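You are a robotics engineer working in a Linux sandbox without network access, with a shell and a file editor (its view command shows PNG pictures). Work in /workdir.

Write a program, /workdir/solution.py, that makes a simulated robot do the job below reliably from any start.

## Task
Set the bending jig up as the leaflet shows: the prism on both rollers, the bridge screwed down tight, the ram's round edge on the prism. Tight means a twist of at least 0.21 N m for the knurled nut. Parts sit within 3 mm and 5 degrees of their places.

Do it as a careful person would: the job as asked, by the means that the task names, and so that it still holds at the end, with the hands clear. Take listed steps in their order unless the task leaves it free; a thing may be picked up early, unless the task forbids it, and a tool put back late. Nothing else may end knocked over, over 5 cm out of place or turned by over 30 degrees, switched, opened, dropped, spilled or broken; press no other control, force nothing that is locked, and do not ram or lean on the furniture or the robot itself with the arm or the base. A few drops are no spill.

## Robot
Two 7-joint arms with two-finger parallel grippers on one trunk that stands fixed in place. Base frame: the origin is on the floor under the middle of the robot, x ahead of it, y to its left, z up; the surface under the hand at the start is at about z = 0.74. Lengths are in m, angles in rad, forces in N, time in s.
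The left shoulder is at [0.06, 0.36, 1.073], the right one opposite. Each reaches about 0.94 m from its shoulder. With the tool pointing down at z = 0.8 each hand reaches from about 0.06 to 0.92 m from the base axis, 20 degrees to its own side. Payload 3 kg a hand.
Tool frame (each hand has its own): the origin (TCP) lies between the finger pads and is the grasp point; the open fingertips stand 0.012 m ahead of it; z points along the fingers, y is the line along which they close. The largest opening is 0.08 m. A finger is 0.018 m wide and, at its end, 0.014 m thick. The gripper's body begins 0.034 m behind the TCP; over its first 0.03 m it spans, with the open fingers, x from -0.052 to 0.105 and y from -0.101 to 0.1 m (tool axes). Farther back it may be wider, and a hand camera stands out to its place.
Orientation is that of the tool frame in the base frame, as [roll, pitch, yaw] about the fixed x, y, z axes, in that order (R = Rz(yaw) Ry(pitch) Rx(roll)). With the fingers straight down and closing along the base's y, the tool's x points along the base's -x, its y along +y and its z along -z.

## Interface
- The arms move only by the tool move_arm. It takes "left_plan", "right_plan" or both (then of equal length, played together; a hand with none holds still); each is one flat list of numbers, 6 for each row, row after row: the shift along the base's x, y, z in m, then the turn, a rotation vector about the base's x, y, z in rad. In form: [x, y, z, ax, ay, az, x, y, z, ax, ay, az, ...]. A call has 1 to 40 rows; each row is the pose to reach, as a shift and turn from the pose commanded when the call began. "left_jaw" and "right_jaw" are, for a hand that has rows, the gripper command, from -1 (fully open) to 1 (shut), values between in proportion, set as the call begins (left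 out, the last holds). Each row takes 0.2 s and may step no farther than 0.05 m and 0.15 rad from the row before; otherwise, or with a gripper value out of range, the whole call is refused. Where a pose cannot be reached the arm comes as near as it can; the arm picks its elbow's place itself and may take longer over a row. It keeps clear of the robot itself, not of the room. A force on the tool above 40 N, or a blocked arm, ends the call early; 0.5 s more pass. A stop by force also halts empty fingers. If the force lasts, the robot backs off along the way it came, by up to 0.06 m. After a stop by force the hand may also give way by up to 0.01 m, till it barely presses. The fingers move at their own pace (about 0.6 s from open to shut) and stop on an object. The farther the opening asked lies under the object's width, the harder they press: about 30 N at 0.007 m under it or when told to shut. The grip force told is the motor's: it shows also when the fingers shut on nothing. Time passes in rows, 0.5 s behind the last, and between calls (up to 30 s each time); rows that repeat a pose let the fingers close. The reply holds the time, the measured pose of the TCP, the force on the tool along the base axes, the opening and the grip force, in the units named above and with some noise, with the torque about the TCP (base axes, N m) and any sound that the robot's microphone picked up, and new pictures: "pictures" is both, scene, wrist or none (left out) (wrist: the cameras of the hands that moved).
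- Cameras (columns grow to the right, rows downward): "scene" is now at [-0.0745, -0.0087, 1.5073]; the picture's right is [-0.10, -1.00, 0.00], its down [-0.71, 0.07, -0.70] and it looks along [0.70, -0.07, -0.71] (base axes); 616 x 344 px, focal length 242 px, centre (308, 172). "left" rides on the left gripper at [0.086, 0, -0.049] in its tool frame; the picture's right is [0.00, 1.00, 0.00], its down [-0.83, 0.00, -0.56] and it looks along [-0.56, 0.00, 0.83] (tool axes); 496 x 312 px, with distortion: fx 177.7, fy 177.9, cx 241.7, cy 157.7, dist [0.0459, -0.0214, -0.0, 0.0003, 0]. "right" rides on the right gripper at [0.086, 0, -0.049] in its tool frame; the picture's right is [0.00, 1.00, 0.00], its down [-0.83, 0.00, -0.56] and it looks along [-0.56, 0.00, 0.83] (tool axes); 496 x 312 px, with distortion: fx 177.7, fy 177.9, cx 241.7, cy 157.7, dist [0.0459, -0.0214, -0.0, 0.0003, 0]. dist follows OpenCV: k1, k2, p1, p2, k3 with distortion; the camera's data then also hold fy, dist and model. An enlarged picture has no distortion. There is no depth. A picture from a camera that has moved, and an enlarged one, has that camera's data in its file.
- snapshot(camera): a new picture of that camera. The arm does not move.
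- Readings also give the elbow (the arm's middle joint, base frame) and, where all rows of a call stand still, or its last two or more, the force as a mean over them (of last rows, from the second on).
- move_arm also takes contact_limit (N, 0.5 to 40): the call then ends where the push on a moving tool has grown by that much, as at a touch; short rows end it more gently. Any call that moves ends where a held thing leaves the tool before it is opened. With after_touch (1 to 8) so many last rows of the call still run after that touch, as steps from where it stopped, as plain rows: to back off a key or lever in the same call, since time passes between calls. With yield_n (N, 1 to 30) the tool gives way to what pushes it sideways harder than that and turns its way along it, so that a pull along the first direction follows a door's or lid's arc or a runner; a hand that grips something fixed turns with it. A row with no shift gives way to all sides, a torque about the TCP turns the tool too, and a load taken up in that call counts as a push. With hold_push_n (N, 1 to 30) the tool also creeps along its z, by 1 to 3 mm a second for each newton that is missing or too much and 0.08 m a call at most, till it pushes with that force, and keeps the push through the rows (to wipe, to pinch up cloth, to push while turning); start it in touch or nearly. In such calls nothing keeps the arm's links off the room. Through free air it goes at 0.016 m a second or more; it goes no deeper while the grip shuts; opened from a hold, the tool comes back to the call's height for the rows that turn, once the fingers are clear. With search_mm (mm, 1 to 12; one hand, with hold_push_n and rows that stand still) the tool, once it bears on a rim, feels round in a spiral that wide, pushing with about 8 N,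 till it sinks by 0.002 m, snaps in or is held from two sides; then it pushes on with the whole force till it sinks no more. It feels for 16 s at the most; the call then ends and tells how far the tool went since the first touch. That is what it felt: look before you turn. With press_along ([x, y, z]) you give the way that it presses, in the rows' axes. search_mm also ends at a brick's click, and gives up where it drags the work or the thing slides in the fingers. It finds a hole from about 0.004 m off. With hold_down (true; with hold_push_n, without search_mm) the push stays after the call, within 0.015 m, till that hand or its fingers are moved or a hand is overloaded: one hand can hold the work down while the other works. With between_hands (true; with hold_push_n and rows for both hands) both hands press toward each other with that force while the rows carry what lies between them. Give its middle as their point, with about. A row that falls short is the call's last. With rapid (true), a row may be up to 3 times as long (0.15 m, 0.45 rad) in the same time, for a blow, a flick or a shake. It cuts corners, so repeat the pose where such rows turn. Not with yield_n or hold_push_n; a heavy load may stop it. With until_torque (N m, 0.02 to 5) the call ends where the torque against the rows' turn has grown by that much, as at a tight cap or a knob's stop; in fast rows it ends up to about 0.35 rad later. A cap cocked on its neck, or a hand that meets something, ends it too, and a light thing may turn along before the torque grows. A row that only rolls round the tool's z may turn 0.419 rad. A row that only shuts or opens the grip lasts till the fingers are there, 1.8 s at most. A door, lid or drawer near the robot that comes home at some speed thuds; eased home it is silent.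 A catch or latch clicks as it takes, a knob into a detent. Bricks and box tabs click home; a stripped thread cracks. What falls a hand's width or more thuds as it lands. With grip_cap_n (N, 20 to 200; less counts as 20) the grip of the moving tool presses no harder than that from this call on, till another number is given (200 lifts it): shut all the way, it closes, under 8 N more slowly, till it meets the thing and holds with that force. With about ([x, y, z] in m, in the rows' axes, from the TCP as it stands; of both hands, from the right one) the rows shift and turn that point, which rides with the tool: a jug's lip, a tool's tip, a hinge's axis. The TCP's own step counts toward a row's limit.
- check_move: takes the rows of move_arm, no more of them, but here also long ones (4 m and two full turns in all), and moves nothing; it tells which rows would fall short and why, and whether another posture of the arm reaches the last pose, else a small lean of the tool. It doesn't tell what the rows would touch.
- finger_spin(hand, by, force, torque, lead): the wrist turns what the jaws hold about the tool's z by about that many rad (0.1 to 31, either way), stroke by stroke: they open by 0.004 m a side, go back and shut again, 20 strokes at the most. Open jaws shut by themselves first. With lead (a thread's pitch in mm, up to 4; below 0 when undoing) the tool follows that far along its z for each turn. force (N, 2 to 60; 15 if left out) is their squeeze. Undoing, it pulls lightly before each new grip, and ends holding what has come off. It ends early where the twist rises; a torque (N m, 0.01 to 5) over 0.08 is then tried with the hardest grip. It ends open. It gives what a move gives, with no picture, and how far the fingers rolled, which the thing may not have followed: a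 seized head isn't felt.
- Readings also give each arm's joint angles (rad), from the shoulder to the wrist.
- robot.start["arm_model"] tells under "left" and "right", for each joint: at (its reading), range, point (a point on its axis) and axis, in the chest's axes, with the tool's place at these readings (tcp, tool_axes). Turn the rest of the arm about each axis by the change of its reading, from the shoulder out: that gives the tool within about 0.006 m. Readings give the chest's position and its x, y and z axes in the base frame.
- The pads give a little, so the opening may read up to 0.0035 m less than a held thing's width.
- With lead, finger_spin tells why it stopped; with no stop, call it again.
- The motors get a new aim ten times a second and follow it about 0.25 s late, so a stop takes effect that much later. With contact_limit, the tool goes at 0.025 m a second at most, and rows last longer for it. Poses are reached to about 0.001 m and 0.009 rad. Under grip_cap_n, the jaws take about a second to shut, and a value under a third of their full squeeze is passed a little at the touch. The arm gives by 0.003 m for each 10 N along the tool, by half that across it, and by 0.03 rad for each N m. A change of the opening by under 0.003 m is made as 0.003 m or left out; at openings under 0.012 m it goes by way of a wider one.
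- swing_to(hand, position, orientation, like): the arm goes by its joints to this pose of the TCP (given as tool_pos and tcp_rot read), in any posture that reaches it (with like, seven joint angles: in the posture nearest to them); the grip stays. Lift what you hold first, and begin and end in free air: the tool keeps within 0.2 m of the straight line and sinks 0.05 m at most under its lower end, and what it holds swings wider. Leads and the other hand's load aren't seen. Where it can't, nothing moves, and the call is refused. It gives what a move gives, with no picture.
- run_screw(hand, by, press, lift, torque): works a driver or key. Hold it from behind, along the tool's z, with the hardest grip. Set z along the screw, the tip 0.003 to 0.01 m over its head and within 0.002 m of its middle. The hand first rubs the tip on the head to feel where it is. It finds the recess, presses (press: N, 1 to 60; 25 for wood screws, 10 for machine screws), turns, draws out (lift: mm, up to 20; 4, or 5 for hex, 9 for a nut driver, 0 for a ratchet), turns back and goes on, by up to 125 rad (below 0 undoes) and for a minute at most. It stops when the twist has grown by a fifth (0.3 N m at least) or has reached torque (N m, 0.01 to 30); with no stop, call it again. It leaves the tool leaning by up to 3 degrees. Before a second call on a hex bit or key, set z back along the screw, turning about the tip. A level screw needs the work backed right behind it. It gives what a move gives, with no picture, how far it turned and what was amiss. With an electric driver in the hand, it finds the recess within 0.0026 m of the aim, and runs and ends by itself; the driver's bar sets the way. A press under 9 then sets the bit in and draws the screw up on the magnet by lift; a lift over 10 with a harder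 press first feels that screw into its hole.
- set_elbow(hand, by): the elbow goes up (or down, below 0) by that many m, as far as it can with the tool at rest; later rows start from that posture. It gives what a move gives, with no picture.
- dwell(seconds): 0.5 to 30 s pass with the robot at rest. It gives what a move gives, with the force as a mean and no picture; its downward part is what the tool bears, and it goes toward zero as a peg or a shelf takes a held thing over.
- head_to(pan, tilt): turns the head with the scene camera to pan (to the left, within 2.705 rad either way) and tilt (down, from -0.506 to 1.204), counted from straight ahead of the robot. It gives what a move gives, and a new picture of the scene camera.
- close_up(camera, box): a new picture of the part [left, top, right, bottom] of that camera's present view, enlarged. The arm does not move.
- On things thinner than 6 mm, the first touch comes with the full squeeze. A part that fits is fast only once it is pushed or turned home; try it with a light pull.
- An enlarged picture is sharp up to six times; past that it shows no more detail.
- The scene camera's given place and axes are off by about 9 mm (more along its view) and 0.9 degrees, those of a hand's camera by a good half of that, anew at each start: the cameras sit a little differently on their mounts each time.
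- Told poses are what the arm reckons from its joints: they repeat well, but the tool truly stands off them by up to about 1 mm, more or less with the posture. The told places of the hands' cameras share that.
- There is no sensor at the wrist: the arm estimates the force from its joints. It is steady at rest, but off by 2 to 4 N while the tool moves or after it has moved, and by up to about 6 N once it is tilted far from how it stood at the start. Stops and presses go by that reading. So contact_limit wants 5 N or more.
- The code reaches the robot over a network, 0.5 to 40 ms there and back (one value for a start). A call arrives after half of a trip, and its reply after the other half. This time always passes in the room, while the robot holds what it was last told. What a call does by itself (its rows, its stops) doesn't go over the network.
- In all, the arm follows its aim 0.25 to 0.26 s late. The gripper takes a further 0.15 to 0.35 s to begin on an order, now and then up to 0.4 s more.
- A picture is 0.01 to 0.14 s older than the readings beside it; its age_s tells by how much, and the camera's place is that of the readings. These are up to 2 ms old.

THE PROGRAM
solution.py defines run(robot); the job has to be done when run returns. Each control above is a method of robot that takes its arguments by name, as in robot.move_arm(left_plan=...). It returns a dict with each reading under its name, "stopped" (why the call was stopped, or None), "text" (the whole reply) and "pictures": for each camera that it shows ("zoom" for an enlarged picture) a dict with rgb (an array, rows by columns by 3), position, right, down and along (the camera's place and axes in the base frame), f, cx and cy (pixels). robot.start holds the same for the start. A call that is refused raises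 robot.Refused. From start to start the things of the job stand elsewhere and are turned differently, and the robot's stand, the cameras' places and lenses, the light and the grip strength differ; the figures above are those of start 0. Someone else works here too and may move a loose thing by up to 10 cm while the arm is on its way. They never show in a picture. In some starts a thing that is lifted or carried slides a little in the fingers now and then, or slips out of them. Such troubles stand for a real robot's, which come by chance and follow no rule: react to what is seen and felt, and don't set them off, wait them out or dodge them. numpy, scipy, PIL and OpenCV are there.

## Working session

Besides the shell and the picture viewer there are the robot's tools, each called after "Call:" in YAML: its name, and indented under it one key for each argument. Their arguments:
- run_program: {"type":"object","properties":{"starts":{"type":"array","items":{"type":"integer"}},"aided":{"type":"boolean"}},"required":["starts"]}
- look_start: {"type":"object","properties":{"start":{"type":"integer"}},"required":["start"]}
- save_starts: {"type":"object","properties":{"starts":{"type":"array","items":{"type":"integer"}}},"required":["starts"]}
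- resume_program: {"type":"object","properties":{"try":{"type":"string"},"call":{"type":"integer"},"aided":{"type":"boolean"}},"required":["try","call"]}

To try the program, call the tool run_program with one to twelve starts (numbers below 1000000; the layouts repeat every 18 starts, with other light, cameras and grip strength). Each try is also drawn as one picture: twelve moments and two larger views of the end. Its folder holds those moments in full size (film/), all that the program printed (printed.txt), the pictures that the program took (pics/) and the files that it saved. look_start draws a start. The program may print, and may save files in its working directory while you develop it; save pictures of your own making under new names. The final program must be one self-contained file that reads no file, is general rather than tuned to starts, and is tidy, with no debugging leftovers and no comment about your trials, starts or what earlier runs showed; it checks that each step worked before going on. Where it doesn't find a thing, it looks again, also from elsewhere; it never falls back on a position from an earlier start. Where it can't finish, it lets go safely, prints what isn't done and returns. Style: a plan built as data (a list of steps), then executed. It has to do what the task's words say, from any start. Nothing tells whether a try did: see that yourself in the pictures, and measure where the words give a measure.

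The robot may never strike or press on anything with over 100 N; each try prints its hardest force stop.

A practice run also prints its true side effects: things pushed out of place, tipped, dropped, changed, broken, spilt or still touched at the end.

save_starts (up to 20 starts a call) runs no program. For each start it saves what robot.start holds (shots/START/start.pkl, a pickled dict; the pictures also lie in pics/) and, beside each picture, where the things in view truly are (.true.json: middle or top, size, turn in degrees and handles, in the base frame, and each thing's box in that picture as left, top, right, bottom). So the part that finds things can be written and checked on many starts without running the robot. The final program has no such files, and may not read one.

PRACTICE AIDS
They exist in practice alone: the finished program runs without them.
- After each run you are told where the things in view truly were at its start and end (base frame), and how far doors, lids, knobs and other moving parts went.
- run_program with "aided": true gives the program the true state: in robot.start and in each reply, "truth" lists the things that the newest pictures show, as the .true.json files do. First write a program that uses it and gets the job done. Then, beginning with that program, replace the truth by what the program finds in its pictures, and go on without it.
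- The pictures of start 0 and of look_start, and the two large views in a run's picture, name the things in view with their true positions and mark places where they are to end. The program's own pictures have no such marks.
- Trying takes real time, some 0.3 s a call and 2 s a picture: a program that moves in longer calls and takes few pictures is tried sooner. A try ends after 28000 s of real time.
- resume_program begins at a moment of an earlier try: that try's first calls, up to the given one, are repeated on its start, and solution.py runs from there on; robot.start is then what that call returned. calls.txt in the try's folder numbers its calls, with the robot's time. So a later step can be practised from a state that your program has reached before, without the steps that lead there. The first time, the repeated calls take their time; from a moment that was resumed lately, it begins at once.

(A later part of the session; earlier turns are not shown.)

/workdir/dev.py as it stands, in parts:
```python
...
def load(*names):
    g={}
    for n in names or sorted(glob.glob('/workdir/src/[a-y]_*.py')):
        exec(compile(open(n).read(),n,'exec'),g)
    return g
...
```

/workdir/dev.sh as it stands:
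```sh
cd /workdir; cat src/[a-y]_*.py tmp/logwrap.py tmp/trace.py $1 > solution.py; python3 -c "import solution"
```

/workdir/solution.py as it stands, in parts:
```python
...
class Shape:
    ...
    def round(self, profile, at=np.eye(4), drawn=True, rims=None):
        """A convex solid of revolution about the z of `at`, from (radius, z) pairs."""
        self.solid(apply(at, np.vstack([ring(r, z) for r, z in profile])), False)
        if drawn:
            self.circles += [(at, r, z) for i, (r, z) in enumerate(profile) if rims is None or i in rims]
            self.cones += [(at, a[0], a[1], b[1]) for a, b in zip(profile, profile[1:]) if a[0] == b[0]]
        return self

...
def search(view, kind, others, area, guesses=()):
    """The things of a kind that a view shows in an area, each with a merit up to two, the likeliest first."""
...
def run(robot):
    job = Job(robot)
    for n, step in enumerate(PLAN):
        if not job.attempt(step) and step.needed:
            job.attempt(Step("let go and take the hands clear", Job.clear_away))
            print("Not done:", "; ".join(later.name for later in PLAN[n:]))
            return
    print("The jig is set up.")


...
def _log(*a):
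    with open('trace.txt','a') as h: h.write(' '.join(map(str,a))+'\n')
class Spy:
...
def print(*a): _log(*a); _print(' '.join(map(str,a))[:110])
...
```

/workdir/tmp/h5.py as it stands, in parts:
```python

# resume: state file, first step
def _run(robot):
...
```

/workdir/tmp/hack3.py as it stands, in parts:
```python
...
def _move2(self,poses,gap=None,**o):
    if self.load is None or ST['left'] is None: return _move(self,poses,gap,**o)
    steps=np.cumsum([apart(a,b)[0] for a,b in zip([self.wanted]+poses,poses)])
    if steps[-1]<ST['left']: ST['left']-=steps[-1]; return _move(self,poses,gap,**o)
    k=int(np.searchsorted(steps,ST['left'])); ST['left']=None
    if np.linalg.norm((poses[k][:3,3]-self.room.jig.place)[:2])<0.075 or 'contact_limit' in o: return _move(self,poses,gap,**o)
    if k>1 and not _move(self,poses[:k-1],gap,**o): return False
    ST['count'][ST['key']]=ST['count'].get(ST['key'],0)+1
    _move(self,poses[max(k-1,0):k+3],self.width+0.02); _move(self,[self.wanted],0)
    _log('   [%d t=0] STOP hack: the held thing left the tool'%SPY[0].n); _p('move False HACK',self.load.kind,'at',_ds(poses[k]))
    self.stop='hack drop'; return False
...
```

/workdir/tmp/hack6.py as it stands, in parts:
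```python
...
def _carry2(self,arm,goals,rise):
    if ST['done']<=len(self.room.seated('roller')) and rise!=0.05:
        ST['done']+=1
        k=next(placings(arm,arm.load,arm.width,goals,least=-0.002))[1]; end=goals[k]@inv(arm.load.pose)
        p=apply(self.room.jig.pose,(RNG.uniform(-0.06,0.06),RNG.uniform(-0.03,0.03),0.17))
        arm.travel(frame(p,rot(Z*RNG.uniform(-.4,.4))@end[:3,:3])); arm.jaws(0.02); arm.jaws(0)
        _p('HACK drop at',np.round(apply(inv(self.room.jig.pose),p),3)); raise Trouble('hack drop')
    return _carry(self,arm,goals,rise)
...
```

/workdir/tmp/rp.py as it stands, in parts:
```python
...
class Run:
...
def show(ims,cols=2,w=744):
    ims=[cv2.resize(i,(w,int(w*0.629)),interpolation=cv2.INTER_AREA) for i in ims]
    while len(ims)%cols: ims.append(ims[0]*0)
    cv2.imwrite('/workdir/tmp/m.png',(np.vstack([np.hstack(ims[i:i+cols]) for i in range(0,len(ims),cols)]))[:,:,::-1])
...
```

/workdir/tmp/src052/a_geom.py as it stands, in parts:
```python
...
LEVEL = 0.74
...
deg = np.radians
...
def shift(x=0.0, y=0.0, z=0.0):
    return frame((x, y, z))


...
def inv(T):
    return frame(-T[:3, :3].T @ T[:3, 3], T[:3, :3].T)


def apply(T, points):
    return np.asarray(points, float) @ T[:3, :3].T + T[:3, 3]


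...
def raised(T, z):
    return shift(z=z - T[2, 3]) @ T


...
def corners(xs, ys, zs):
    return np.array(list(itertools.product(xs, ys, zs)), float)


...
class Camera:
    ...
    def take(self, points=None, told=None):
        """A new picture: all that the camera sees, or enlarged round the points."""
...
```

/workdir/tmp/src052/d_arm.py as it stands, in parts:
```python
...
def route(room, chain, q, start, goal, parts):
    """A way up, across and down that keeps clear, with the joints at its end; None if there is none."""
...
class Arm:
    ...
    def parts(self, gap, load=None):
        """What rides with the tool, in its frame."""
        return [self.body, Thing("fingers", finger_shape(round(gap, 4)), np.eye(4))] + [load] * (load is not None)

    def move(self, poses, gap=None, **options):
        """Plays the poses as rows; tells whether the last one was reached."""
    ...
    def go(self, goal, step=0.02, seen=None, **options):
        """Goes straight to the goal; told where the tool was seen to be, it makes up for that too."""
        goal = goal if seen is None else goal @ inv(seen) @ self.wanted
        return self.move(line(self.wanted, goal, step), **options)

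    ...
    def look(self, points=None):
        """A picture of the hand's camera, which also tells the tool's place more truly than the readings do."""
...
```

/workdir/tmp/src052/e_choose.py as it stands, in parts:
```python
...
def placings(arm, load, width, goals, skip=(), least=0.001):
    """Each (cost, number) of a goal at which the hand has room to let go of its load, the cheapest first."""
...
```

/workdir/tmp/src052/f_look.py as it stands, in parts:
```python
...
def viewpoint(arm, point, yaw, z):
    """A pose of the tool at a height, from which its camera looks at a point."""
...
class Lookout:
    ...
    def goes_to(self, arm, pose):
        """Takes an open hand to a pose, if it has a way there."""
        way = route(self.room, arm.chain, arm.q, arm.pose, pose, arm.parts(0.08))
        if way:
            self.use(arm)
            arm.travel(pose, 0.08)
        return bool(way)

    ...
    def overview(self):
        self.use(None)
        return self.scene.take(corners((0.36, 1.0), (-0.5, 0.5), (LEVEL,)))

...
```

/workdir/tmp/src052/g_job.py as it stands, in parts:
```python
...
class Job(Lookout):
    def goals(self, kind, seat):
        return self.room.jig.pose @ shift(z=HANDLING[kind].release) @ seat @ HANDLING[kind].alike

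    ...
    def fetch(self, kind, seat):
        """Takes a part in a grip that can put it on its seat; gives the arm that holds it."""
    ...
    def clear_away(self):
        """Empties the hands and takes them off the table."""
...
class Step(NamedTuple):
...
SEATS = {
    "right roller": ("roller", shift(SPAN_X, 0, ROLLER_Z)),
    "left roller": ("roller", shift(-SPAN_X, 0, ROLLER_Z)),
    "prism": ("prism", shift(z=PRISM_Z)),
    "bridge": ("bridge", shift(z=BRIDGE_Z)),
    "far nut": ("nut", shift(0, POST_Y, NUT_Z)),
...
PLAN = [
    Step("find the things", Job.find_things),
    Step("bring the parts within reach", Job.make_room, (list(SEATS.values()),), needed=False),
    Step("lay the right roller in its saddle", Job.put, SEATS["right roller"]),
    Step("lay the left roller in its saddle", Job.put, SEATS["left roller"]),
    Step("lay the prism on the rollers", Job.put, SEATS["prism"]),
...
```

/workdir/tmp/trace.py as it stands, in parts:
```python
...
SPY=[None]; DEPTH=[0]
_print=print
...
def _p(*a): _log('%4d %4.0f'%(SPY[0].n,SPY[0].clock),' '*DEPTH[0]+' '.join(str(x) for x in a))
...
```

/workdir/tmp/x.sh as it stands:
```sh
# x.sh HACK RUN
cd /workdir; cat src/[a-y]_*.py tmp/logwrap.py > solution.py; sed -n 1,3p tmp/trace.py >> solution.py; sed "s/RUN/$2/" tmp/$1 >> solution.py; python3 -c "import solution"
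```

View /workdir/tmp/m.png

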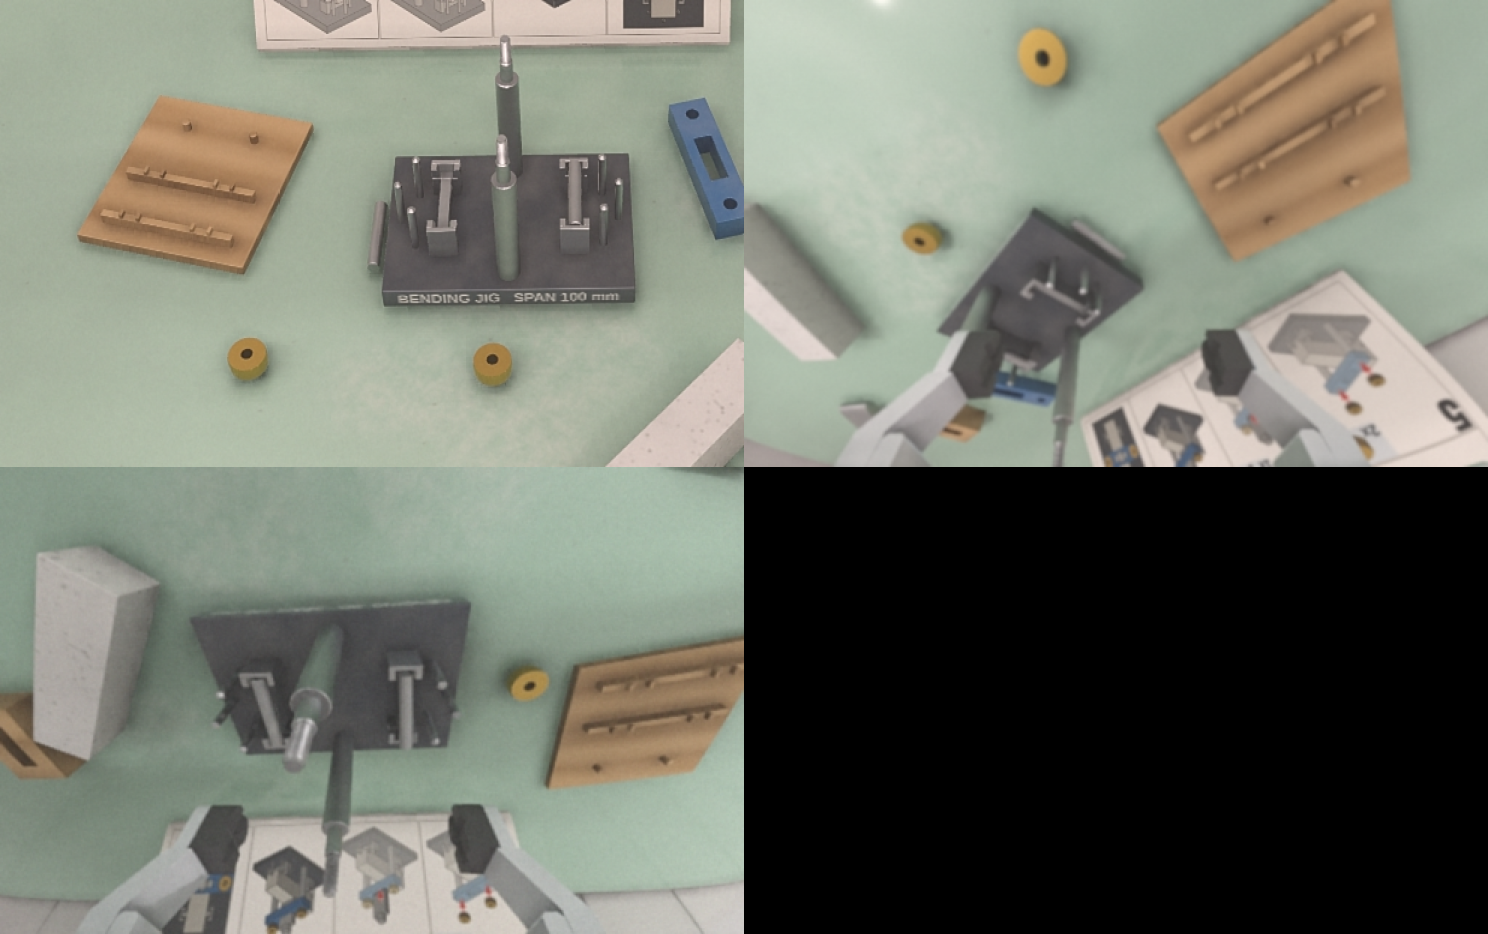

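```bash
cd /workdir; cat > tmp/slips.py <<'EOF'
import glob,re,numpy as np
rows=[];N=0
for f in sorted(glob.glob('/workdir/runs/0[2-5]*/trace.txt')):
    sol=open(f.replace('trace.txt','solution.py')).read()
    if 'hack drop' in sol or '# resume' in sol: continue
    L=open(f).read().split('\n'); jig=None; step=''; N+=1; take=None
    for i,l in enumerate(L):
        m=re.search(r'jig \[([-\d.]+), ([-\d.]+), 810',l)
        if m: jig=np.array(m.groups(),float)
        if '=====' in l: step=l.split('=====')[1].strip()
        if 'STOP' in l and 'left the tool' in l:
            m=re.search(r'rows (\d+) at \[([-\d.]+), ([-\d.]+), ([-\d.]+)\]',L[i+1]+L[i+2]+L[i+3])
            if m:
                p=np.array(m.groups()[1:],float); end='Not done' in '\n'.join(L[-5:])
                nxt=next((x for x in L[i+1:i+6] if not x.startswith(' ')),'')
                rows.append((f.split('/')[3],step[:24],np.round(p[:2]-jig),round(p[2]-740),'lift' if 'come up' in nxt else 'carry','FAIL' if end else ''))
print(N,'runs',len(rows),'slips',sum(r[4]=='lift' for r in rows),'in lift')
for r in rows:
    if r[4]!='lift' or r[5]: print(*r)
EOF
python3 tmp/slips.py
```

```text
96 runs 69 slips 35 in lift
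020_start16 stand the ram on the pri [-223.  -16.] 195 carry 
020_start27 lay the right roller in  [ -7. 194.] 150 carry 
020_start3 lay the prism on the rol [-121. -151.] 200 carry 
020_start3 stand the ram on the pri [-166.  -23.] 250 carry 
021_start40 stand the ram on the pri [ 108. -162.] 250 carry 
021_start42 set a nut on the far pos [-63. 116.] 172 carry 
021_start48 lay the right roller in  [-129.  244.] 75 lift FAIL
021_start48 set the bridge on the po [ -13. -180.] 74 lift FAIL
021_start5 lay the right roller in  [  9. 115.] 150 carry FAIL
021_start5 set a nut on the far pos [-164.  127.] 173 carry FAIL
021_start5 set a nut on the near po [-238.   94.] 51 lift FAIL
021_start50 set the bridge on the po [-194. -231.] 174 carry FAIL
021_start50 set the bridge on the po [-223. -271.] 172 carry FAIL
022_start48 lay the left roller in i [-139.  183.] 80 lift FAIL
022_start5 stand the ram on the pri [-167. -116.] 249 carry 
022_start55 stand the ram on the pri [-264. -181.] 250 carry 
022_start57 lay the prism on the rol [-105. -129.] 200 carry 
022_start63 lay the prism on the rol [ -82. -208.] 194 carry 
022_start64 stand the ram on the pri [   5. -382.] 196 carry 
023_start5 lay the right roller in  [130. 197.] 71 carry 
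023_start5 lay the right roller in  [-108.  292.] 87 carry 
023_start7 lay the right roller in  [ 29. 234.] 90 lift FAIL
034_start144 lay the right roller in  [ -4. -49.] 197 carry FAIL
034_start144 lay the right roller in  [-125.  231.] 90 lift FAIL
034_start145 lay the left roller in i [-17. 104.] 150 carry 
034_start147 set a nut on the near po [-76.   3.] 172 carry 
034_start150 set a nut on the near po [-6. 88.] 171 carry 
034_start154 stand the ram on the pri [   7. -316.] 202 carry 
044_start159 stand the ram on the pri [ -78. -115.] 250 carry 
044_start160 set the bridge on the po [-182. -133.] 173 carry 
044_start162 lay the left roller in i [-87. 178.] 150 carry 
044_start163 stand the ram on the pri [-132.  -91.] 250 carry 
044_start164 lay the left roller in i [-46. 130.] 150 carry 
044_start164 set a nut on the far pos [ -10. -118.] 171 carry 
044_start164 set a nut on the near po [-30. 130.] 173 carry 
044_start167 set a nut on the far pos [-154.  194.] 162 carry 
044_start167 set a nut on the near po [-83.  14.] 171 carry 
045_start186 lay the right roller in  [-29. 203.] 100 carry 
052_start187 bring the parts within r [ 104. -170.] 78 lift FAIL
052_start187 lay the right roller in  [ 2. -7.] 150 carry FAIL
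052_start191 lay the left roller in i [ 14. 235.] 87 lift FAIL
052_start195 lay the prism on the rol [-132. -216.] 199 carry 
```

```bash
cd /workdir; cat tmp/logwrap.py; sed -n 1,200p tmp/trace.py | cut -c1-260; python3 - <<'EOF'
import pickle
st=pickle.load(open('/workdir/runs/048_start5/start.pkl','rb'))
print([t for t in st['truth'] if 'roller' in str(t)][0])
EOF
```

```text
import pickle, time, traceback
def _log(*a):
    with open('trace.txt','a') as h: h.write(' '.join(map(str,a))+'\n')
class Spy:
    """Development wrapper: logs pictures, readings and truth."""
    def __init__(s,robot):
        s._r=robot; s.start=robot.start; s.Refused=robot.Refused; s.log=[]; s.truth=robot.start.get('truth'); s.n=0; s.tag=''; s.clock=0; s.grip=0
        pickle.dump(robot.start,open('start.pkl','wb'))
    def __getattr__(s,name):
        def call(**kw):
            r=getattr(s._r,name)(**kw); s.n+=1; s.clock=r.get('clock',s.clock)
            pics=r.get('pictures') or {}
            for h,k in (('left',1),('right',-1)):
                if h+'_elbow' in r and k*r[h+'_elbow'][1]>max(0.47,s.__dict__.get('out'+h,0)+0.01):
                    s.__dict__['out'+h]=k*r[h+'_elbow'][1]; _log('   [%d t=%.0f] ELBOW'%(s.n,s.clock),h,r[h+'_elbow'],s.tag)
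            if kw.get('until_torque'): s.grip=max(r.get('left_finger_force',0),r.get('right_finger_force',0))
            if pics:
                s.truth=r.get('truth')
                e=dict(n=s.n,cam=kw.get('camera'),tag=s.tag,truth=s.truth,reply={k:v for k,v in r.items() if k not in('pictures','text','truth')})
                pickle.dump(e,open('pics.pkl','ab'))
            if r.get('stopped') and 'torque grew' not in r['stopped']: _log('   [%d t=%.0f] STOP'%(s.n,s.clock),r['stopped'][:90])
            if r.get('heard'): _log('   [%d t=%.0f] HEARD'%(s.n,s.clock),r['heard'])
            return r
        return call
KINDS={'support roller':'roller','concrete prism':'prism','blue bridge':'bridge','loading ram':'ram','knurled nut':'nut','parts board':'board','wooden holder':'holder','bending jig base':'jig','leaflet':'leaflet'}
def true_thing(t):
    k=KINDS[t['name']]; yaw=deg(t['yaw']); c=np.array(t['centre'])
    R=rot(Z*yaw)
    if k=='ram': R=R@rot(Y*deg(t['tilt']))
    if k=='roller': R=rot(Z*(yaw+np.pi/2))@rot(Z*np.pi/2)
    if k=='roller': R=rot(Z*yaw)
    mid=SHAPES[k].bounds.mean(axis=0)
    if k=='board': mid=np.array([0,0,0.01])
    return Thing(k,SHAPES[k],frame(c-R@mid,R))
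def _pv(T): return np.round(np.r_[T[:3,3]*1000,np.degrees(rotvec(T))],1).tolist()
def _ds(T):
    y,l=yaw_and_lean(T); return '%s yaw %.0f lean %.0f'%(np.round(T[:3,3]*1000,1).tolist(),np.degrees(y),np.degrees(np.linalg.norm(l)))
SPY=[None]; DEPTH=[0]
_print=print
def print(*a): _log(*a); _print(' '.join(map(str,a))[:110])
def _p(*a): _log('%4d %4.0f'%(SPY[0].n,SPY[0].clock),' '*DEPTH[0]+' '.join(str(x) for x in a))
def _err(t):
    tr=[x for x in (SPY[0].truth or []) if KINDS.get(x['name'])==t.kind]
    if not tr and t.kind in('jig','leaflet'): tr=[x for x in (SPY[0].start.get('truth') or []) if KINDS.get(x['name'])==t.kind]
    if not tr: return ''
    u=min(tr,key=lambda x:np.linalg.norm(np.array(x['centre'])-t.middle))
    return 'err %s tilt %s'%(np.round((t.middle-u['centre'])*1000,1).tolist(),u['tilt'])
def _th(t): return '%s %s yaw %.0f tilt %.0f %s'%(t.kind,np.round(t.middle*1000,1).tolist(),np.degrees(heading(t.pose[:,0])),np.degrees(angle_between(t.pose[:3,2],Z)),_err(t))
def _wrap(cls,name,after=None,before=None):
    f=getattr(cls,name) if cls else globals()[name]
    def w(*a,**k):
        old=SPY[0].tag; SPY[0].tag=name
        if before: _p(name,'>',before(*a,**k))
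        DEPTH[0]+=1; t0=time.process_time()
        try: r=f(*a,**k)
        finally: DEPTH[0]-=1; SPY[0].tag=old
        if after:
            s=after(r,*a,**k)
            if s is not None: _p(name,s,'(cpu %.0f)'%(time.process_time()-t0) if time.process_time()-t0>8 else '')
        return r
    if cls: setattr(cls,name,w)
    else: globals()[name]=w
LAST=[None]
def _ref(r,*a,**k): LAST[0]=np.round(r,2).tolist()
_wrap(None,'refine',_ref)
_wrap(None,'calibrate',lambda r,v,j,*a:'%s mount %s jig %s'%(np.round(r,2),_pv(v[0].mount.pose),_th(j)))
_wrap(None,'choose_grip',lambda r,*a,**k:r and '%s %s > %s op %.0f %s'%(r.arm.hand,_ds(r.grasp),_ds(r.goal@r.pose),r.opening*1000,'rough' if a[4:] else '') or 'NONE')
_wrap(None,'choose_stance',lambda r,*a:'%s %s'%(r[0].hand,np.degrees(r[2:]).round()))
_wrap(None,'misfit',lambda r,t,p:'%.1f mm %.1f deg %s sup %s'%(r[0]*1000,np.degrees(r[1]),np.round((t.middle-t.at(p).middle)*1000,1),LAST[0]))
_wrap(Lookout,'survey',lambda r,s,k:'\n      '.join(['']+[_th(t) for t in s.room.things if t.kind in k and t.seat is None]))
_wrap(Lookout,'measure',lambda r,s,p,v,gs:'%s %s %s'%(r,np.round([supports([Edges(w,p,.001,s.room.besides(p)+w.hand)])[0] for w in (p.views if r else [v])],2).tolist(),_th(p))); _wrap(Lookout,'study',lambda *a:'done',lambda *a:''); _wrap(Job,'push',lambda *a:'
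_wrap(None,'choose_push',lambda r,*a,**k:r and '%s %s by %s'%(r.arm.hand,_ds(r.grasp),np.round((r.goal-r.part.pose)[:3,3],3)) or 'NONE')
_wrap(Lookout,'measure_load',lambda r,s,a,v:'%s %s %s'%(LAST[0],_pv(a.load.pose),_err(a.load.at(v.tool@a.load.pose))))
_wrap(Lookout,'measure_jig',lambda r,s,a,v,*x:'%s d %s %s tool %s'%(LAST[0],_pv(inv(a.jig)@s.room.jig.pose),_err(s.room.jig),_ds(v[0].tool)))
_wrap(Lookout,'inspect',lambda r,*a:'%s %s'%(r[0],'' if r[0] else _th(r[1])))
_wrap(Lookout,'follow_nut',lambda r,s,a,n:'gap %.1f %s h %.1f d %s'%(a.gap*1000,LAST[0],(n.seat[2,3]-NUT_Z)*1000,np.round((n.jig.place-a.jig[:3,3])*1000,1)[:2]))
_wrap(Job,'stroke',lambda r,s,st,q:'turn %.1f met %s grip %s'%(st.yaw-r[0].yaw,r[1] and round(r[1],1),SPY[0].grip))
_wrap(Lookout,'check_jig',lambda r,s:'%s %s'%(LAST[0],_th(s.room.jig)))
_wrap(Job,'hover',lambda r,*a:r); _wrap(Job,'take',lambda r,s,g:'%s gap %.1f'%(r,g.arm.gap*1000))
_wrap(Job,'aim',lambda r,*a:_ds(r)); _wrap(Job,'insert',lambda r,s,a,seat:'%s F %s'%(_ds(a.pose),a.force))
_wrap(Job,'recover',lambda *a:'done',lambda *a:''); _wrap(Job,'set_down',lambda *a:'done',lambda *a:''); _wrap(Arm,"relax",lambda r,a,q,T:"%s wanted %s"%(a.q,q is not None and q.round(2))); _wrap(Job,"nudge",lambda r,*a:r)
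_wrap(Arm,'move',lambda r,a,p,*x,**k:None if r and 'hold_push_n' not in k or 'torque grew' in (a.stop or '') else '%s %s rows %d at %s short %.1f mm %.2f F %s T %s q %s'%(r,k,len(p),_ds(a.pose),apart(a.pose,p[-1])[0]*1000,apart(a.pose,p[-1])[1],a.force,a.torqu
for _i,_s in enumerate(PLAN):
    def _mk(s):
        def f(job,*a):
            _p('=====',s.name)
            try: pickle.dump([(t.kind,t.pose,t.seat) for t in job.room.things]+[[(x.camera.mount.pose,x.jig) for x in job.arms]],open('state_%03d.pkl'%SPY[0].n,'wb'))
            except Exception as e: print(e)
            try: return s.action(job,*a)
            except Exception as e:
                if not isinstance(e,Trouble): _log(traceback.format_exc())
                raise
        return f
    PLAN[_i]=_s._replace(action=_mk(_s))
_run=run
def run(robot):
    SPY[0]=Spy(robot)
    try: _run(SPY[0])
    except Exception: print(traceback.format_exc())
{'name': 'support roller', 'centre': [0.774, 0.224, 0.761], 'size': [0.01, 0.01, 0.06], 'yaw': -94.0, 'tilt': 90, 'foot_top_z': [0.755, 0.767]}
```

```bash
cd /workdir; cat > tmp/hack8.py <<'EOF'

import os
RNG=np.random.default_rng(int.from_bytes(os.urandom(4),'little'))
def _drop(job):
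    seat=SEATS['right roller'][1]; arm=job.fetch('roller',seat); goals=job.goals('roller',seat)
    k=next(placings(arm,arm.load,arm.width,goals))[1]; end=shift(z=0.025)@goals[k]@inv(arm.load.pose)
    way=route(job.room,arm.chain,arm.q,arm.pose,end,arm.parts(arm.gap,arm.load))[0]
    loc=np.array([apply(inv(job.room.jig.pose),T[:3,3]) for T in way])
    ks=np.flatnonzero((abs(loc[:,0])<0.115)&(abs(loc[:,1])<0.08)&(loc[:,2]>0.09)); k=int(RNG.choice(ks[:6]))
    if arm.move(way[:max(k-1,1)]): arm.move(way[max(k-1,1):k+2],arm.width+0.03)
    _print('drop at',np.round(loc[k]*1000)); arm.load=None
    arm.go(raised(arm.pose,LEVEL+0.22)); jig=job.room.jig
    job.overview(); job.scene.take(apply(jig.pose,corners((-0.13,0.13),(-0.1,0.1),(0,0.04))))
    for yaw in (0,-50,50):
        if job.goes_to(arm,viewpoint(arm,jig.place+0.03*Z,deg(yaw-20*arm.side),LEVEL+0.21)):
            SPY[0].tag='jigview'; arm.look(); arm.look(apply(jig.pose,corners((-0.1,0.1),(-0.07,0.07),(0.02,))))
    _p('TRUTH',[(np.round(apply(inv(jig.pose),t['centre'])*1000).tolist(),t['yaw'],t['tilt'],t['foot_top_z']) for t in SPY[0].truth or [] if 'roller' in t['name']])
def _once(job):
    try: _drop(job)
    except Trouble as e: print('x',e); job.clear_away()
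PLAN[1:]=[Step('drop',_once)]*2
EOF
sh dev.sh tmp/hack8.py
```

```text
(no output)
```

Call:
run_program:
  starts: [0,1,2,3,5,7,8,10,11,13,15,17]
  aided: true

```text
start 0: the program ran to its end; ended at 134 s after 74 calls; force stops 0; side effects: none; picture: runs/053_start0/film.png
truly, at the start (base frame, m): support roller middle [0.646, 0.282, 0.761], turned -101.0 degrees; support roller middle [0.635, 0.222, 0.761], turned -101.0 degrees; concrete prism middle [0.63, -0.34, 0.76], turned 69.0 degrees; blue bridge middle [0.751, -0.205, 0.749], turned 106.0 degrees; loading ram middle [0.535, -0.081, 0.75], turned -71.0 degrees; knurled nut middle [0.53, 0.081, 0.747], turned -88.0 degrees; knurled nut middle [0.815, 0.137, 0.747], turned 62.0 degrees; parts board middle [0.675, 0.245, 0.75], turned -101.0 degrees; wooden holder middle [0.793, -0.3, 0.754], turned -90.0 degrees; bending jig base middle [0.758, -0.01, 0.81], turned -90.0 degrees
truly, at the end (base frame, m): support roller middle [0.711, 0.071, 0.763], turned -93.0 degrees; support roller middle [0.684, 0.14, 0.745], turned -71.0 degrees; concrete prism middle [0.63, -0.34, 0.76], turned 69.0 degrees; blue bridge middle [0.751, -0.205, 0.749], turned 106.0 degrees; loading ram middle [0.535, -0.081, 0.75], turned -71.0 degrees; knurled nut middle [0.53, 0.081, 0.747], turned -88.0 degrees; knurled nut middle [0.815, 0.137, 0.747], turned 62.0 degrees; bending jig base middle [0.758, -0.01, 0.81], turned -90.0 degrees; leaflet middle [0.997, 0.013, 0.873], turned -104.0 degrees; wooden holder middle [0.793, -0.3, 0.754], turned -90.0 degrees; parts board middle [0.675, 0.245, 0.75], turned -101.0 degrees
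drop at [-65. -38. 200.]
drop at [-92. -63. 200.]
The jig is set up.

start 1: the program ran to its end; ended at 130 s after 74 calls; force stops 0; side effects: none; picture: runs/053_start1/film.png
truly, at the start (base frame, m): support roller middle [0.655, 0.299, 0.761], turned -91.0 degrees; support roller middle [0.654, 0.238, 0.761], turned -91.0 degrees; concrete prism middle [0.817, -0.364, 0.76], turned 148.0 degrees; blue bridge middle [0.512, 0.127, 0.749], turned 4.0 degrees; loading ram middle [0.444, -0.13, 0.75], turned -117.0 degrees; knurled nut middle [0.49, 0.232, 0.747], turned 171.0 degrees; knurled nut middle [0.516, 0.337, 0.747], turned 3.0 degrees; parts board middle [0.69, 0.268, 0.75], turned -91.0 degrees; wooden holder middle [0.743, -0.25, 0.754], turned -90.0 degrees; bending jig base middle [0.708, 0.04, 0.81], turned -90.0 degrees
truly, at the end (base frame, m): support roller middle [0.704, 0.056, 0.763], turned 76.0 degrees; support roller middle [0.708, 0.024, 0.763], turned -105.0 degrees; concrete prism middle [0.817, -0.364, 0.76], turned 148.0 degrees; blue bridge middle [0.512, 0.127, 0.749], turned 4.0 degrees; loading ram middle [0.444, -0.13, 0.75], turned -117.0 degrees; knurled nut middle [0.49, 0.232, 0.747], turned 171.0 degrees; knurled nut middle [0.516, 0.337, 0.747], turned 3.0 degrees; bending jig base middle [0.708, 0.04, 0.81], turned -90.0 degrees; wooden holder middle [0.743, -0.25, 0.754], turned -90.0 degrees; parts board middle [0.69, 0.27, 0.75], turned -91.0 degrees; leaflet middle [0.993, 0.019, 0.873], turned -95.0 degrees
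drop at [ 11.  -7. 200.]
drop at [-22. -16. 150.]
The jig is set up.

start 2: the program ran to its end; ended at 136 s after 77 calls; force stops 0; side effects: none; picture: runs/053_start2/film.png
truly, at the start (base frame, m): support roller middle [0.586, 0.299, 0.761], turned -105.0 degrees; support roller middle [0.57, 0.239, 0.761], turned -105.0 degrees; concrete prism middle [0.431, -0.095, 0.76], turned 49.0 degrees; blue bridge middle [0.567, -0.286, 0.749], turned -65.0 degrees; loading ram middle [0.722, -0.158, 0.75], turned -151.0 degrees; knurled nut middle [0.652, 0.328, 0.752], turned 175.0 degrees; knurled nut middle [0.639, -0.097, 0.747], turned 94.0 degrees; parts board middle [0.612, 0.26, 0.75], turned -105.0 degrees; wooden holder middle [0.693, -0.25, 0.754], turned -90.0 degrees; bending jig base middle [0.658, 0.04, 0.81], turned -90.0 degrees; leaflet middle [0.853, 0.144, 0.873], turned -91.0 degrees
truly, at the end (base frame, m): support roller middle [0.653, 0.009, 0.763], turned 89.0 degrees; support roller middle [0.589, 0.175, 0.745], turned -99.0 degrees; concrete prism middle [0.431, -0.095, 0.76], turned 49.0 degrees; blue bridge middle [0.567, -0.286, 0.749], turned -65.0 degrees; loading ram middle [0.722, -0.158, 0.75], turned -151.0 degrees; knurled nut middle [0.652, 0.329, 0.752], turned 174.0 degrees; knurled nut middle [0.639, -0.097, 0.747], turned 94.0 degrees; bending jig base middle [0.658, 0.04, 0.81], turned -90.0 degrees; leaflet middle [0.853, 0.144, 0.873], turned -91.0 degrees; parts board middle [0.612, 0.261, 0.75], turned -105.0 degrees; wooden holder middle [0.693, -0.25, 0.754], turned -90.0 degrees
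drop at [ 50.  -0. 200.]
drop at [-94. -51. 200.]
The jig is set up.

start 3: the program ran to its end; ended at 133 s after 74 calls; force stops 0; side effects: none; picture: runs/053_start3/film.png
truly, at the start (base frame, m): support roller middle [0.526, 0.283, 0.761], turned -102.0 degrees; support roller middle [0.514, 0.223, 0.761], turned -102.0 degrees; concrete prism middle [0.467, -0.214, 0.76], turned 149.0 degrees; blue bridge middle [0.787, -0.173, 0.749], turned 37.0 degrees; loading ram middle [0.488, -0.067, 0.75], turned -2.0 degrees; knurled nut middle [0.53, -0.002, 0.747], turned 13.0 degrees; knurled nut middle [0.59, 0.284, 0.755], turned 22.0 degrees; parts board middle [0.554, 0.246, 0.75], turned -102.0 degrees; wooden holder middle [0.693, -0.3, 0.754], turned -90.0 degrees; bending jig base middle [0.658, -0.01, 0.81], turned -90.0 degrees
truly, at the end (base frame, m): support roller middle [0.624, -0.009, 0.763], turned -14.0 degrees; support roller middle [0.578, 0.098, 0.745], turned -105.0 degrees; concrete prism middle [0.467, -0.214, 0.76], turned 149.0 degrees; blue bridge middle [0.787, -0.173, 0.749], turned 37.0 degrees; loading ram middle [0.488, -0.067, 0.75], turned -2.0 degrees; knurled nut middle [0.53, -0.002, 0.747], turned 13.0 degrees; knurled nut middle [0.59, 0.285, 0.755], turned 22.0 degrees; bending jig base middle [0.658, -0.01, 0.81], turned -90.0 degrees; wooden holder middle [0.693, -0.3, 0.754], turned -90.0 degrees; parts board middle [0.554, 0.246, 0.75], turned -102.0 degrees; leaflet middle [0.961, 0.002, 0.873], turned -90.0 degrees
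drop at [ 16. -13. 200.]
drop at [-92. -72. 200.]
The jig is set up.

start 5: the program ran to its end; ended at 136 s after 61 calls; force stops 0; side effects: none; picture: runs/053_start5/film.png
truly, at the start (base frame, m): support roller middle [0.774, 0.224, 0.761], turned -94.0 degrees; support roller middle [0.769, 0.163, 0.761], turned -94.0 degrees; concrete prism middle [0.623, -0.276, 0.76], turned -85.0 degrees; blue bridge middle [0.878, -0.119, 0.749], turned 8.0 degrees; loading ram middle [0.59, -0.121, 0.75], turned -36.0 degrees; knurled nut middle [0.654, 0.012, 0.747], turned 81.0 degrees; knurled nut middle [0.606, 0.184, 0.747], turned 161.0 degrees; bending jig base middle [0.758, -0.01, 0.81], turned -90.0 degrees; wooden holder middle [0.793, -0.3, 0.754], turned -90.0 degrees
truly, at the end (base frame, m): support roller middle [0.768, 0.076, 0.763], turned -20.0 degrees; support roller middle [0.807, 0.11, 0.754], turned 20.0 degrees; concrete prism middle [0.623, -0.276, 0.76], turned -85.0 degrees; blue bridge middle [0.878, -0.119, 0.749], turned 8.0 degrees; loading ram middle [0.59, -0.121, 0.75], turned -36.0 degrees; knurled nut middle [0.654, 0.012, 0.747], turned 81.0 degrees; knurled nut middle [0.606, 0.184, 0.747], turned 161.0 degrees; bending jig base middle [0.758, -0.01, 0.81], turned -90.0 degrees; wooden holder middle [0.793, -0.3, 0.754], turned -90.0 degrees; parts board middle [0.81, 0.211, 0.75], turned -97.0 degrees; leaflet middle [1.05, -0.023, 0.873], turned -87.0 degrees
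x the roller didn't come up (stopped in row 8 (left hand): the held thing left the tool; the commanded pose is
drop at [-58.   3. 150.]
The jig is set up.

start 7: the program ran to its end; ended at 136 s after 74 calls; force stops 0; side effects: none; picture: runs/053_start7/film.png
truly, at the start (base frame, m): support roller middle [0.676, 0.234, 0.761], turned -81.0 degrees; support roller middle [0.686, 0.174, 0.761], turned -81.0 degrees; concrete prism middle [0.625, -0.239, 0.76], turned -38.0 degrees; blue bridge middle [0.461, -0.289, 0.749], turned 37.0 degrees; loading ram middle [0.768, -0.218, 0.75], turned 62.0 degrees; knurled nut middle [0.431, 0.034, 0.747], turned 140.0 degrees; knurled nut middle [0.661, 0.092, 0.747], turned -124.0 degrees; parts board middle [0.716, 0.209, 0.75], turned -81.0 degrees; wooden holder middle [0.693, -0.35, 0.754], turned -90.0 degrees; bending jig base middle [0.658, -0.06, 0.81], turned -90.0 degrees
truly, at the end (base frame, m): support roller middle [0.665, 0.032, 0.763], turned 91.0 degrees; support roller middle [0.659, -0.089, 0.763], turned -90.0 degrees; concrete prism middle [0.625, -0.239, 0.76], turned -38.0 degrees; blue bridge middle [0.461, -0.289, 0.749], turned 37.0 degrees; loading ram middle [0.768, -0.218, 0.75], turned 62.0 degrees; knurled nut middle [0.431, 0.034, 0.747], turned 140.0 degrees; knurled nut middle [0.661, 0.092, 0.747], turned -124.0 degrees; bending jig base middle [0.658, -0.06, 0.81], turned -90.0 degrees; wooden holder middle [0.693, -0.35, 0.754], turned -90.0 degrees; leaflet middle [0.942, -0.084, 0.873], turned -90.0 degrees; parts board middle [0.715, 0.212, 0.75], turned -81.0 degrees
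drop at [-103.    8.  150.]
drop at [ 50.  -0. 150.]
The jig is set up.

start 8: the program ran to its end; ended at 132 s after 74 calls; force stops 0; side effects: none; picture: runs/053_start8/film.png
truly, at the start (base frame, m): support roller middle [0.689, 0.294, 0.761], turned -89.0 degrees; support roller middle [0.69, 0.233, 0.761], turned -89.0 degrees; concrete prism middle [0.599, -0.202, 0.76], turned 32.0 degrees; blue bridge middle [0.781, -0.147, 0.749], turned 57.0 degrees; loading ram middle [0.569, -0.064, 0.75], turned 59.0 degrees; knurled nut middle [0.533, 0.306, 0.747], turned 119.0 degrees; knurled nut middle [0.851, 0.27, 0.747], turned -29.0 degrees; wooden holder middle [0.743, -0.25, 0.754], turned -90.0 degrees; bending jig base middle [0.708, 0.04, 0.81], turned -90.0 degrees
truly, at the end (base frame, m): support roller middle [0.705, 0.006, 0.763], turned 90.0 degrees; support roller middle [0.697, 0.027, 0.763], turned 67.0 degrees; concrete prism middle [0.599, -0.202, 0.76], turned 32.0 degrees; blue bridge middle [0.781, -0.147, 0.749], turned 57.0 degrees; loading ram middle [0.569, -0.064, 0.75], turned 59.0 degrees; knurled nut middle [0.533, 0.306, 0.747], turned 119.0 degrees; knurled nut middle [0.851, 0.27, 0.747], turned -29.0 degrees; bending jig base middle [0.708, 0.04, 0.81], turned -90.0 degrees; wooden holder middle [0.743, -0.25, 0.754], turned -90.0 degrees; parts board middle [0.725, 0.266, 0.75], turned -89.0 degrees; leaflet middle [1.0, 0.075, 0.873], turned -94.0 degrees
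drop at [ 12.  -3. 150.]
drop at [-21.  -5. 150.]
The jig is set up.

start 10: the program ran to its end; ended at 139 s after 77 calls; force stops 0; side effects: none; picture: runs/053_start10/film.png
truly, at the start (base frame, m): support roller middle [0.645, 0.287, 0.761], turned -103.0 degrees; support roller middle [0.632, 0.227, 0.761], turned -103.0 degrees; concrete prism middle [0.498, -0.177, 0.76], turned 72.0 degrees; blue bridge middle [0.633, -0.182, 0.749], turned 80.0 degrees; loading ram middle [0.668, -0.413, 0.75], turned 95.0 degrees; knurled nut middle [0.462, 0.264, 0.747], turned -79.0 degrees; knurled nut middle [0.712, 0.119, 0.747], turned -12.0 degrees; parts board middle [0.673, 0.249, 0.75], turned -103.0 degrees; wooden holder middle [0.693, -0.3, 0.754], turned -90.0 degrees; bending jig base middle [0.658, -0.01, 0.81], turned -90.0 degrees; leaflet middle [0.91, 0.015, 0.873], turned -94.0 degrees
truly, at the end (base frame, m): support roller middle [0.654, -0.043, 0.763], turned -91.0 degrees; support roller middle [0.64, 0.169, 0.745], turned -89.0 degrees; concrete prism middle [0.498, -0.177, 0.76], turned 72.0 degrees; blue bridge middle [0.633, -0.182, 0.749], turned 80.0 degrees; loading ram middle [0.668, -0.413, 0.75], turned 95.0 degrees; knurled nut middle [0.462, 0.264, 0.747], turned -79.0 degrees; knurled nut middle [0.712, 0.119, 0.747], turned -12.0 degrees; bending jig base middle [0.658, -0.01, 0.81], turned -90.0 degrees; leaflet middle [0.91, 0.015, 0.873], turned -94.0 degrees; wooden holder middle [0.693, -0.3, 0.754], turned -90.0 degrees; parts board middle [0.672, 0.249, 0.75], turned -102.0 degrees
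drop at [ 11.  -2. 150.]
drop at [-58. -10. 150.]
The jig is set up.

start 11: the program ran to its end; ended at 137 s after 77 calls; force stops 0; side effects: none; picture: runs/053_start11/film.png
truly, at the start (base frame, m): support roller middle [0.689, 0.335, 0.761], turned -104.0 degrees; support roller middle [0.674, 0.275, 0.761], turned -104.0 degrees; concrete prism middle [0.792, 0.023, 0.76], turned 111.0 degrees; blue bridge middle [0.716, -0.121, 0.749], turned -76.0 degrees; loading ram middle [0.597, -0.335, 0.75], turned -39.0 degrees; knurled nut middle [0.537, 0.05, 0.747], turned 152.0 degrees; knurled nut middle [0.544, 0.228, 0.747], turned 129.0 degrees; wooden holder middle [0.693, -0.25, 0.754], turned -90.0 degrees; bending jig base middle [0.658, 0.04, 0.81], turned -90.0 degrees; parts board middle [0.715, 0.296, 0.75], turned -104.0 degrees
truly, at the end (base frame, m): support roller middle [0.669, 0.01, 0.773], turned 147.0 degrees; support roller middle [0.669, 0.164, 0.745], turned -99.0 degrees; concrete prism middle [0.792, 0.023, 0.76], turned 111.0 degrees; blue bridge middle [0.716, -0.121, 0.749], turned -76.0 degrees; loading ram middle [0.597, -0.335, 0.75], turned -39.0 degrees; knurled nut middle [0.537, 0.05, 0.747], turned 152.0 degrees; knurled nut middle [0.544, 0.228, 0.747], turned 129.0 degrees; bending jig base middle [0.658, 0.04, 0.81], turned -90.0 degrees; wooden holder middle [0.693, -0.25, 0.754], turned -90.0 degrees; parts board middle [0.715, 0.296, 0.75], turned -104.0 degrees; leaflet middle [0.957, 0.06, 0.873], turned -90.0 degrees
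drop at [ 50.  -1. 130.]
drop at [-92.   8. 150.]
The jig is set up.

start 13: the program ran to its end; ended at 140 s after 77 calls; force stops 0; side effects: none; picture: runs/053_start13/film.png
truly, at the start (base frame, m): support roller middle [0.639, 0.202, 0.761], turned -111.0 degrees; support roller middle [0.618, 0.144, 0.761], turned -111.0 degrees; concrete prism middle [0.418, -0.047, 0.76], turned 154.0 degrees; blue bridge middle [0.737, -0.137, 0.749], turned -160.0 degrees; loading ram middle [0.453, -0.319, 0.75], turned -176.0 degrees; knurled nut middle [0.521, 0.054, 0.747], turned 125.0 degrees; knurled nut middle [0.688, 0.019, 0.747], turned -96.0 degrees; parts board middle [0.661, 0.161, 0.75], turned -111.0 degrees; bending jig base middle [0.608, -0.11, 0.81], turned -90.0 degrees; wooden holder middle [0.643, -0.4, 0.754], turned -90.0 degrees; leaflet middle [0.899, -0.098, 0.873], turned -89.0 degrees
truly, at the end (base frame, m): support roller middle [0.62, -0.112, 0.763], turned -47.0 degrees; support roller middle [0.611, -0.142, 0.763], turned 95.0 degrees; concrete prism middle [0.418, -0.047, 0.76], turned 154.0 degrees; blue bridge middle [0.737, -0.137, 0.749], turned -160.0 degrees; loading ram middle [0.453, -0.319, 0.75], turned -176.0 degrees; knurled nut middle [0.521, 0.054, 0.747], turned 125.0 degrees; knurled nut middle [0.688, 0.019, 0.747], turned -96.0 degrees; bending jig base middle [0.608, -0.11, 0.81], turned -90.0 degrees; wooden holder middle [0.643, -0.4, 0.754], turned -90.0 degrees; leaflet middle [0.899, -0.098, 0.873], turned -89.0 degrees; parts board middle [0.661, 0.16, 0.75], turned -110.0 degrees
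drop at [ 50.  -1. 150.]
drop at [ 14.   3. 150.]
The jig is set up.

start 15: the program ran to its end; ended at 140 s after 77 calls; force stops 0; side effects: none; picture: runs/053_start15/film.png
truly, at the start (base frame, m): support roller middle [0.717, 0.264, 0.761], turned -76.0 degrees; support roller middle [0.732, 0.205, 0.761], turned -76.0 degrees; concrete prism middle [0.543, -0.241, 0.76], turned -88.0 degrees; blue bridge middle [0.572, -0.057, 0.749], turned 17.0 degrees; loading ram middle [0.744, -0.391, 0.75], turned -13.0 degrees; knurled nut middle [0.811, -0.046, 0.747], turned 163.0 degrees; knurled nut middle [0.507, 0.163, 0.747], turned 148.0 degrees; wooden holder middle [0.743, -0.3, 0.754], turned -90.0 degrees; parts board middle [0.759, 0.243, 0.75], turned -76.0 degrees; bending jig base middle [0.708, -0.01, 0.81], turned -90.0 degrees
truly, at the end (base frame, m): support roller middle [0.714, -0.041, 0.763], turned 92.0 degrees; support roller middle [0.711, 0.012, 0.763], turned 93.0 degrees; concrete prism middle [0.543, -0.241, 0.76], turned -88.0 degrees; blue bridge middle [0.572, -0.057, 0.749], turned 17.0 degrees; loading ram middle [0.744, -0.391, 0.75], turned -13.0 degrees; knurled nut middle [0.811, -0.046, 0.747], turned 163.0 degrees; knurled nut middle [0.507, 0.163, 0.747], turned 148.0 degrees; bending jig base middle [0.708, -0.01, 0.81], turned -90.0 degrees; wooden holder middle [0.743, -0.3, 0.754], turned -90.0 degrees; parts board middle [0.759, 0.242, 0.75], turned -76.0 degrees; leaflet middle [0.983, 0.078, 0.873], turned -95.0 degrees
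drop at [-22.   2. 150.]
drop at [ 12.   3. 150.]
The jig is set up.

start 17: the program ran to its end; ended at 144 s after 83 calls; force stops 0; side effects: none; picture: runs/053_start17/film.png
truly, at the start (base frame, m): support roller middle [0.577, 0.252, 0.761], turned -91.0 degrees; support roller middle [0.576, 0.191, 0.761], turned -91.0 degrees; concrete prism middle [0.436, 0.056, 0.76], turned 107.0 degrees; blue bridge middle [0.407, -0.238, 0.749], turned 50.0 degrees; loading ram middle [0.509, -0.366, 0.75], turned -119.0 degrees; knurled nut middle [0.695, 0.28, 0.751], turned -84.0 degrees; knurled nut middle [0.433, 0.202, 0.747], turned 128.0 degrees; parts board middle [0.612, 0.221, 0.75], turned -91.0 degrees; wooden holder middle [0.643, -0.3, 0.754], turned -90.0 degrees; bending jig base middle [0.608, -0.01, 0.81], turned -90.0 degrees; leaflet middle [0.852, -0.054, 0.873], turned -105.0 degrees
truly, at the end (base frame, m): support roller middle [0.608, -0.06, 0.78], turned -90.0 degrees; support roller middle [0.6, 0.013, 0.763], turned -90.0 degrees; concrete prism middle [0.436, 0.056, 0.76], turned 107.0 degrees; blue bridge middle [0.407, -0.238, 0.749], turned 50.0 degrees; loading ram middle [0.509, -0.366, 0.75], turned -119.0 degrees; knurled nut middle [0.695, 0.28, 0.751], turned -84.0 degrees; knurled nut middle [0.433, 0.202, 0.747], turned 128.0 degrees; bending jig base middle [0.608, -0.01, 0.81], turned -90.0 degrees; leaflet middle [0.852, -0.054, 0.873], turned -105.0 degrees; wooden holder middle [0.643, -0.3, 0.754], turned -90.0 degrees; parts board middle [0.612, 0.222, 0.75], turned -91.0 degrees
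drop at [ 50.  -0. 131.]
drop at [ 14.  -5. 150.]
The jig is set up.
```

```bash
cd /workdir/tmp; grep -h TRUTH ../runs/053_start*/trace.txt | cut -c1-200 | awk 'NR%2==0' ; cat > v2.py <<'EOF'
from rp import *
ims=[]
for s in (0,1,2,3,5,7,8,10,11,13,15,17):
    r=Run('053_start%d'%s); ns=[n for n,e in r.L.items() if e['cam']=='scene']
    ims.append(r.L[ns[-1]]['pic']['rgb'])
show(ims,3,600)
EOF
python3 v2.py
```

```text
  74  134 TRUTH [([-82.0, -47.0, 23.0], -93.0, 90, [0.757, 0.769]), ([-151.0, -74.0, 5.0], -71.0, 90, [0.74, 0.751])]
  74  130 TRUTH [([-17.0, -3.0, 23.0], 76.0, 90, [0.757, 0.769]), ([15.0, 1.0, 23.0], -105.0, 90, [0.756, 0.77])]
  77  139 TRUTH [([32.0, -2.0, 23.0], -91.0, 90, [0.757, 0.769]), ([-180.0, -17.0, 5.0], -89.0, 90, [0.739, 0.752])]
  77  137 TRUTH [([29.0, 11.0, 33.0], 147.0, 68, [0.757, 0.79]), ([-125.0, 12.0, 5.0], -99.0, 90, [0.74, 0.75])]
  77  140 TRUTH [([3.0, 11.0, 23.0], -47.0, 90, [0.757, 0.769]), ([33.0, 2.0, 23.0], 95.0, 90, [0.756, 0.77])]
  77  140 TRUTH [([30.0, 5.0, 23.0], 92.0, 90, [0.757, 0.769]), ([-23.0, 2.0, 23.0], 93.0, 90, [0.758, 0.768])]
  83  144 TRUTH [([51.0, -1.0, 40.0], -90.0, 90, [0.774, 0.786]), ([-22.0, -9.0, 23.0], -90.0, 90, [0.757, 0.77])]
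  77  136 TRUTH [([31.0, -5.0, 23.0], 89.0, 90, [0.757, 0.769]), ([-135.0, -69.0, 5.0], -99.0, 90, [0.738, 0.752])]
  74  133 TRUTH [([-1.0, -35.0, 23.0], -14.0, 90, [0.756, 0.77]), ([-108.0, -81.0, 5.0], -105.0, 90, [0.738, 0.752])]
  49  103 TRUTH [([-91.0, 6.0, 23.0], 91.0, 90, [0.756, 0.77]), ([-236.0, 26.0, 21.0], -81.0, 90, [0.755, 0.767])]
  49  101 TRUTH [([32.0, -4.0, 23.0], 90.0, 90, [0.756, 0.77]), ([-198.0, -19.0, 21.0], -89.0, 90, [0.755, 0.767])]
```

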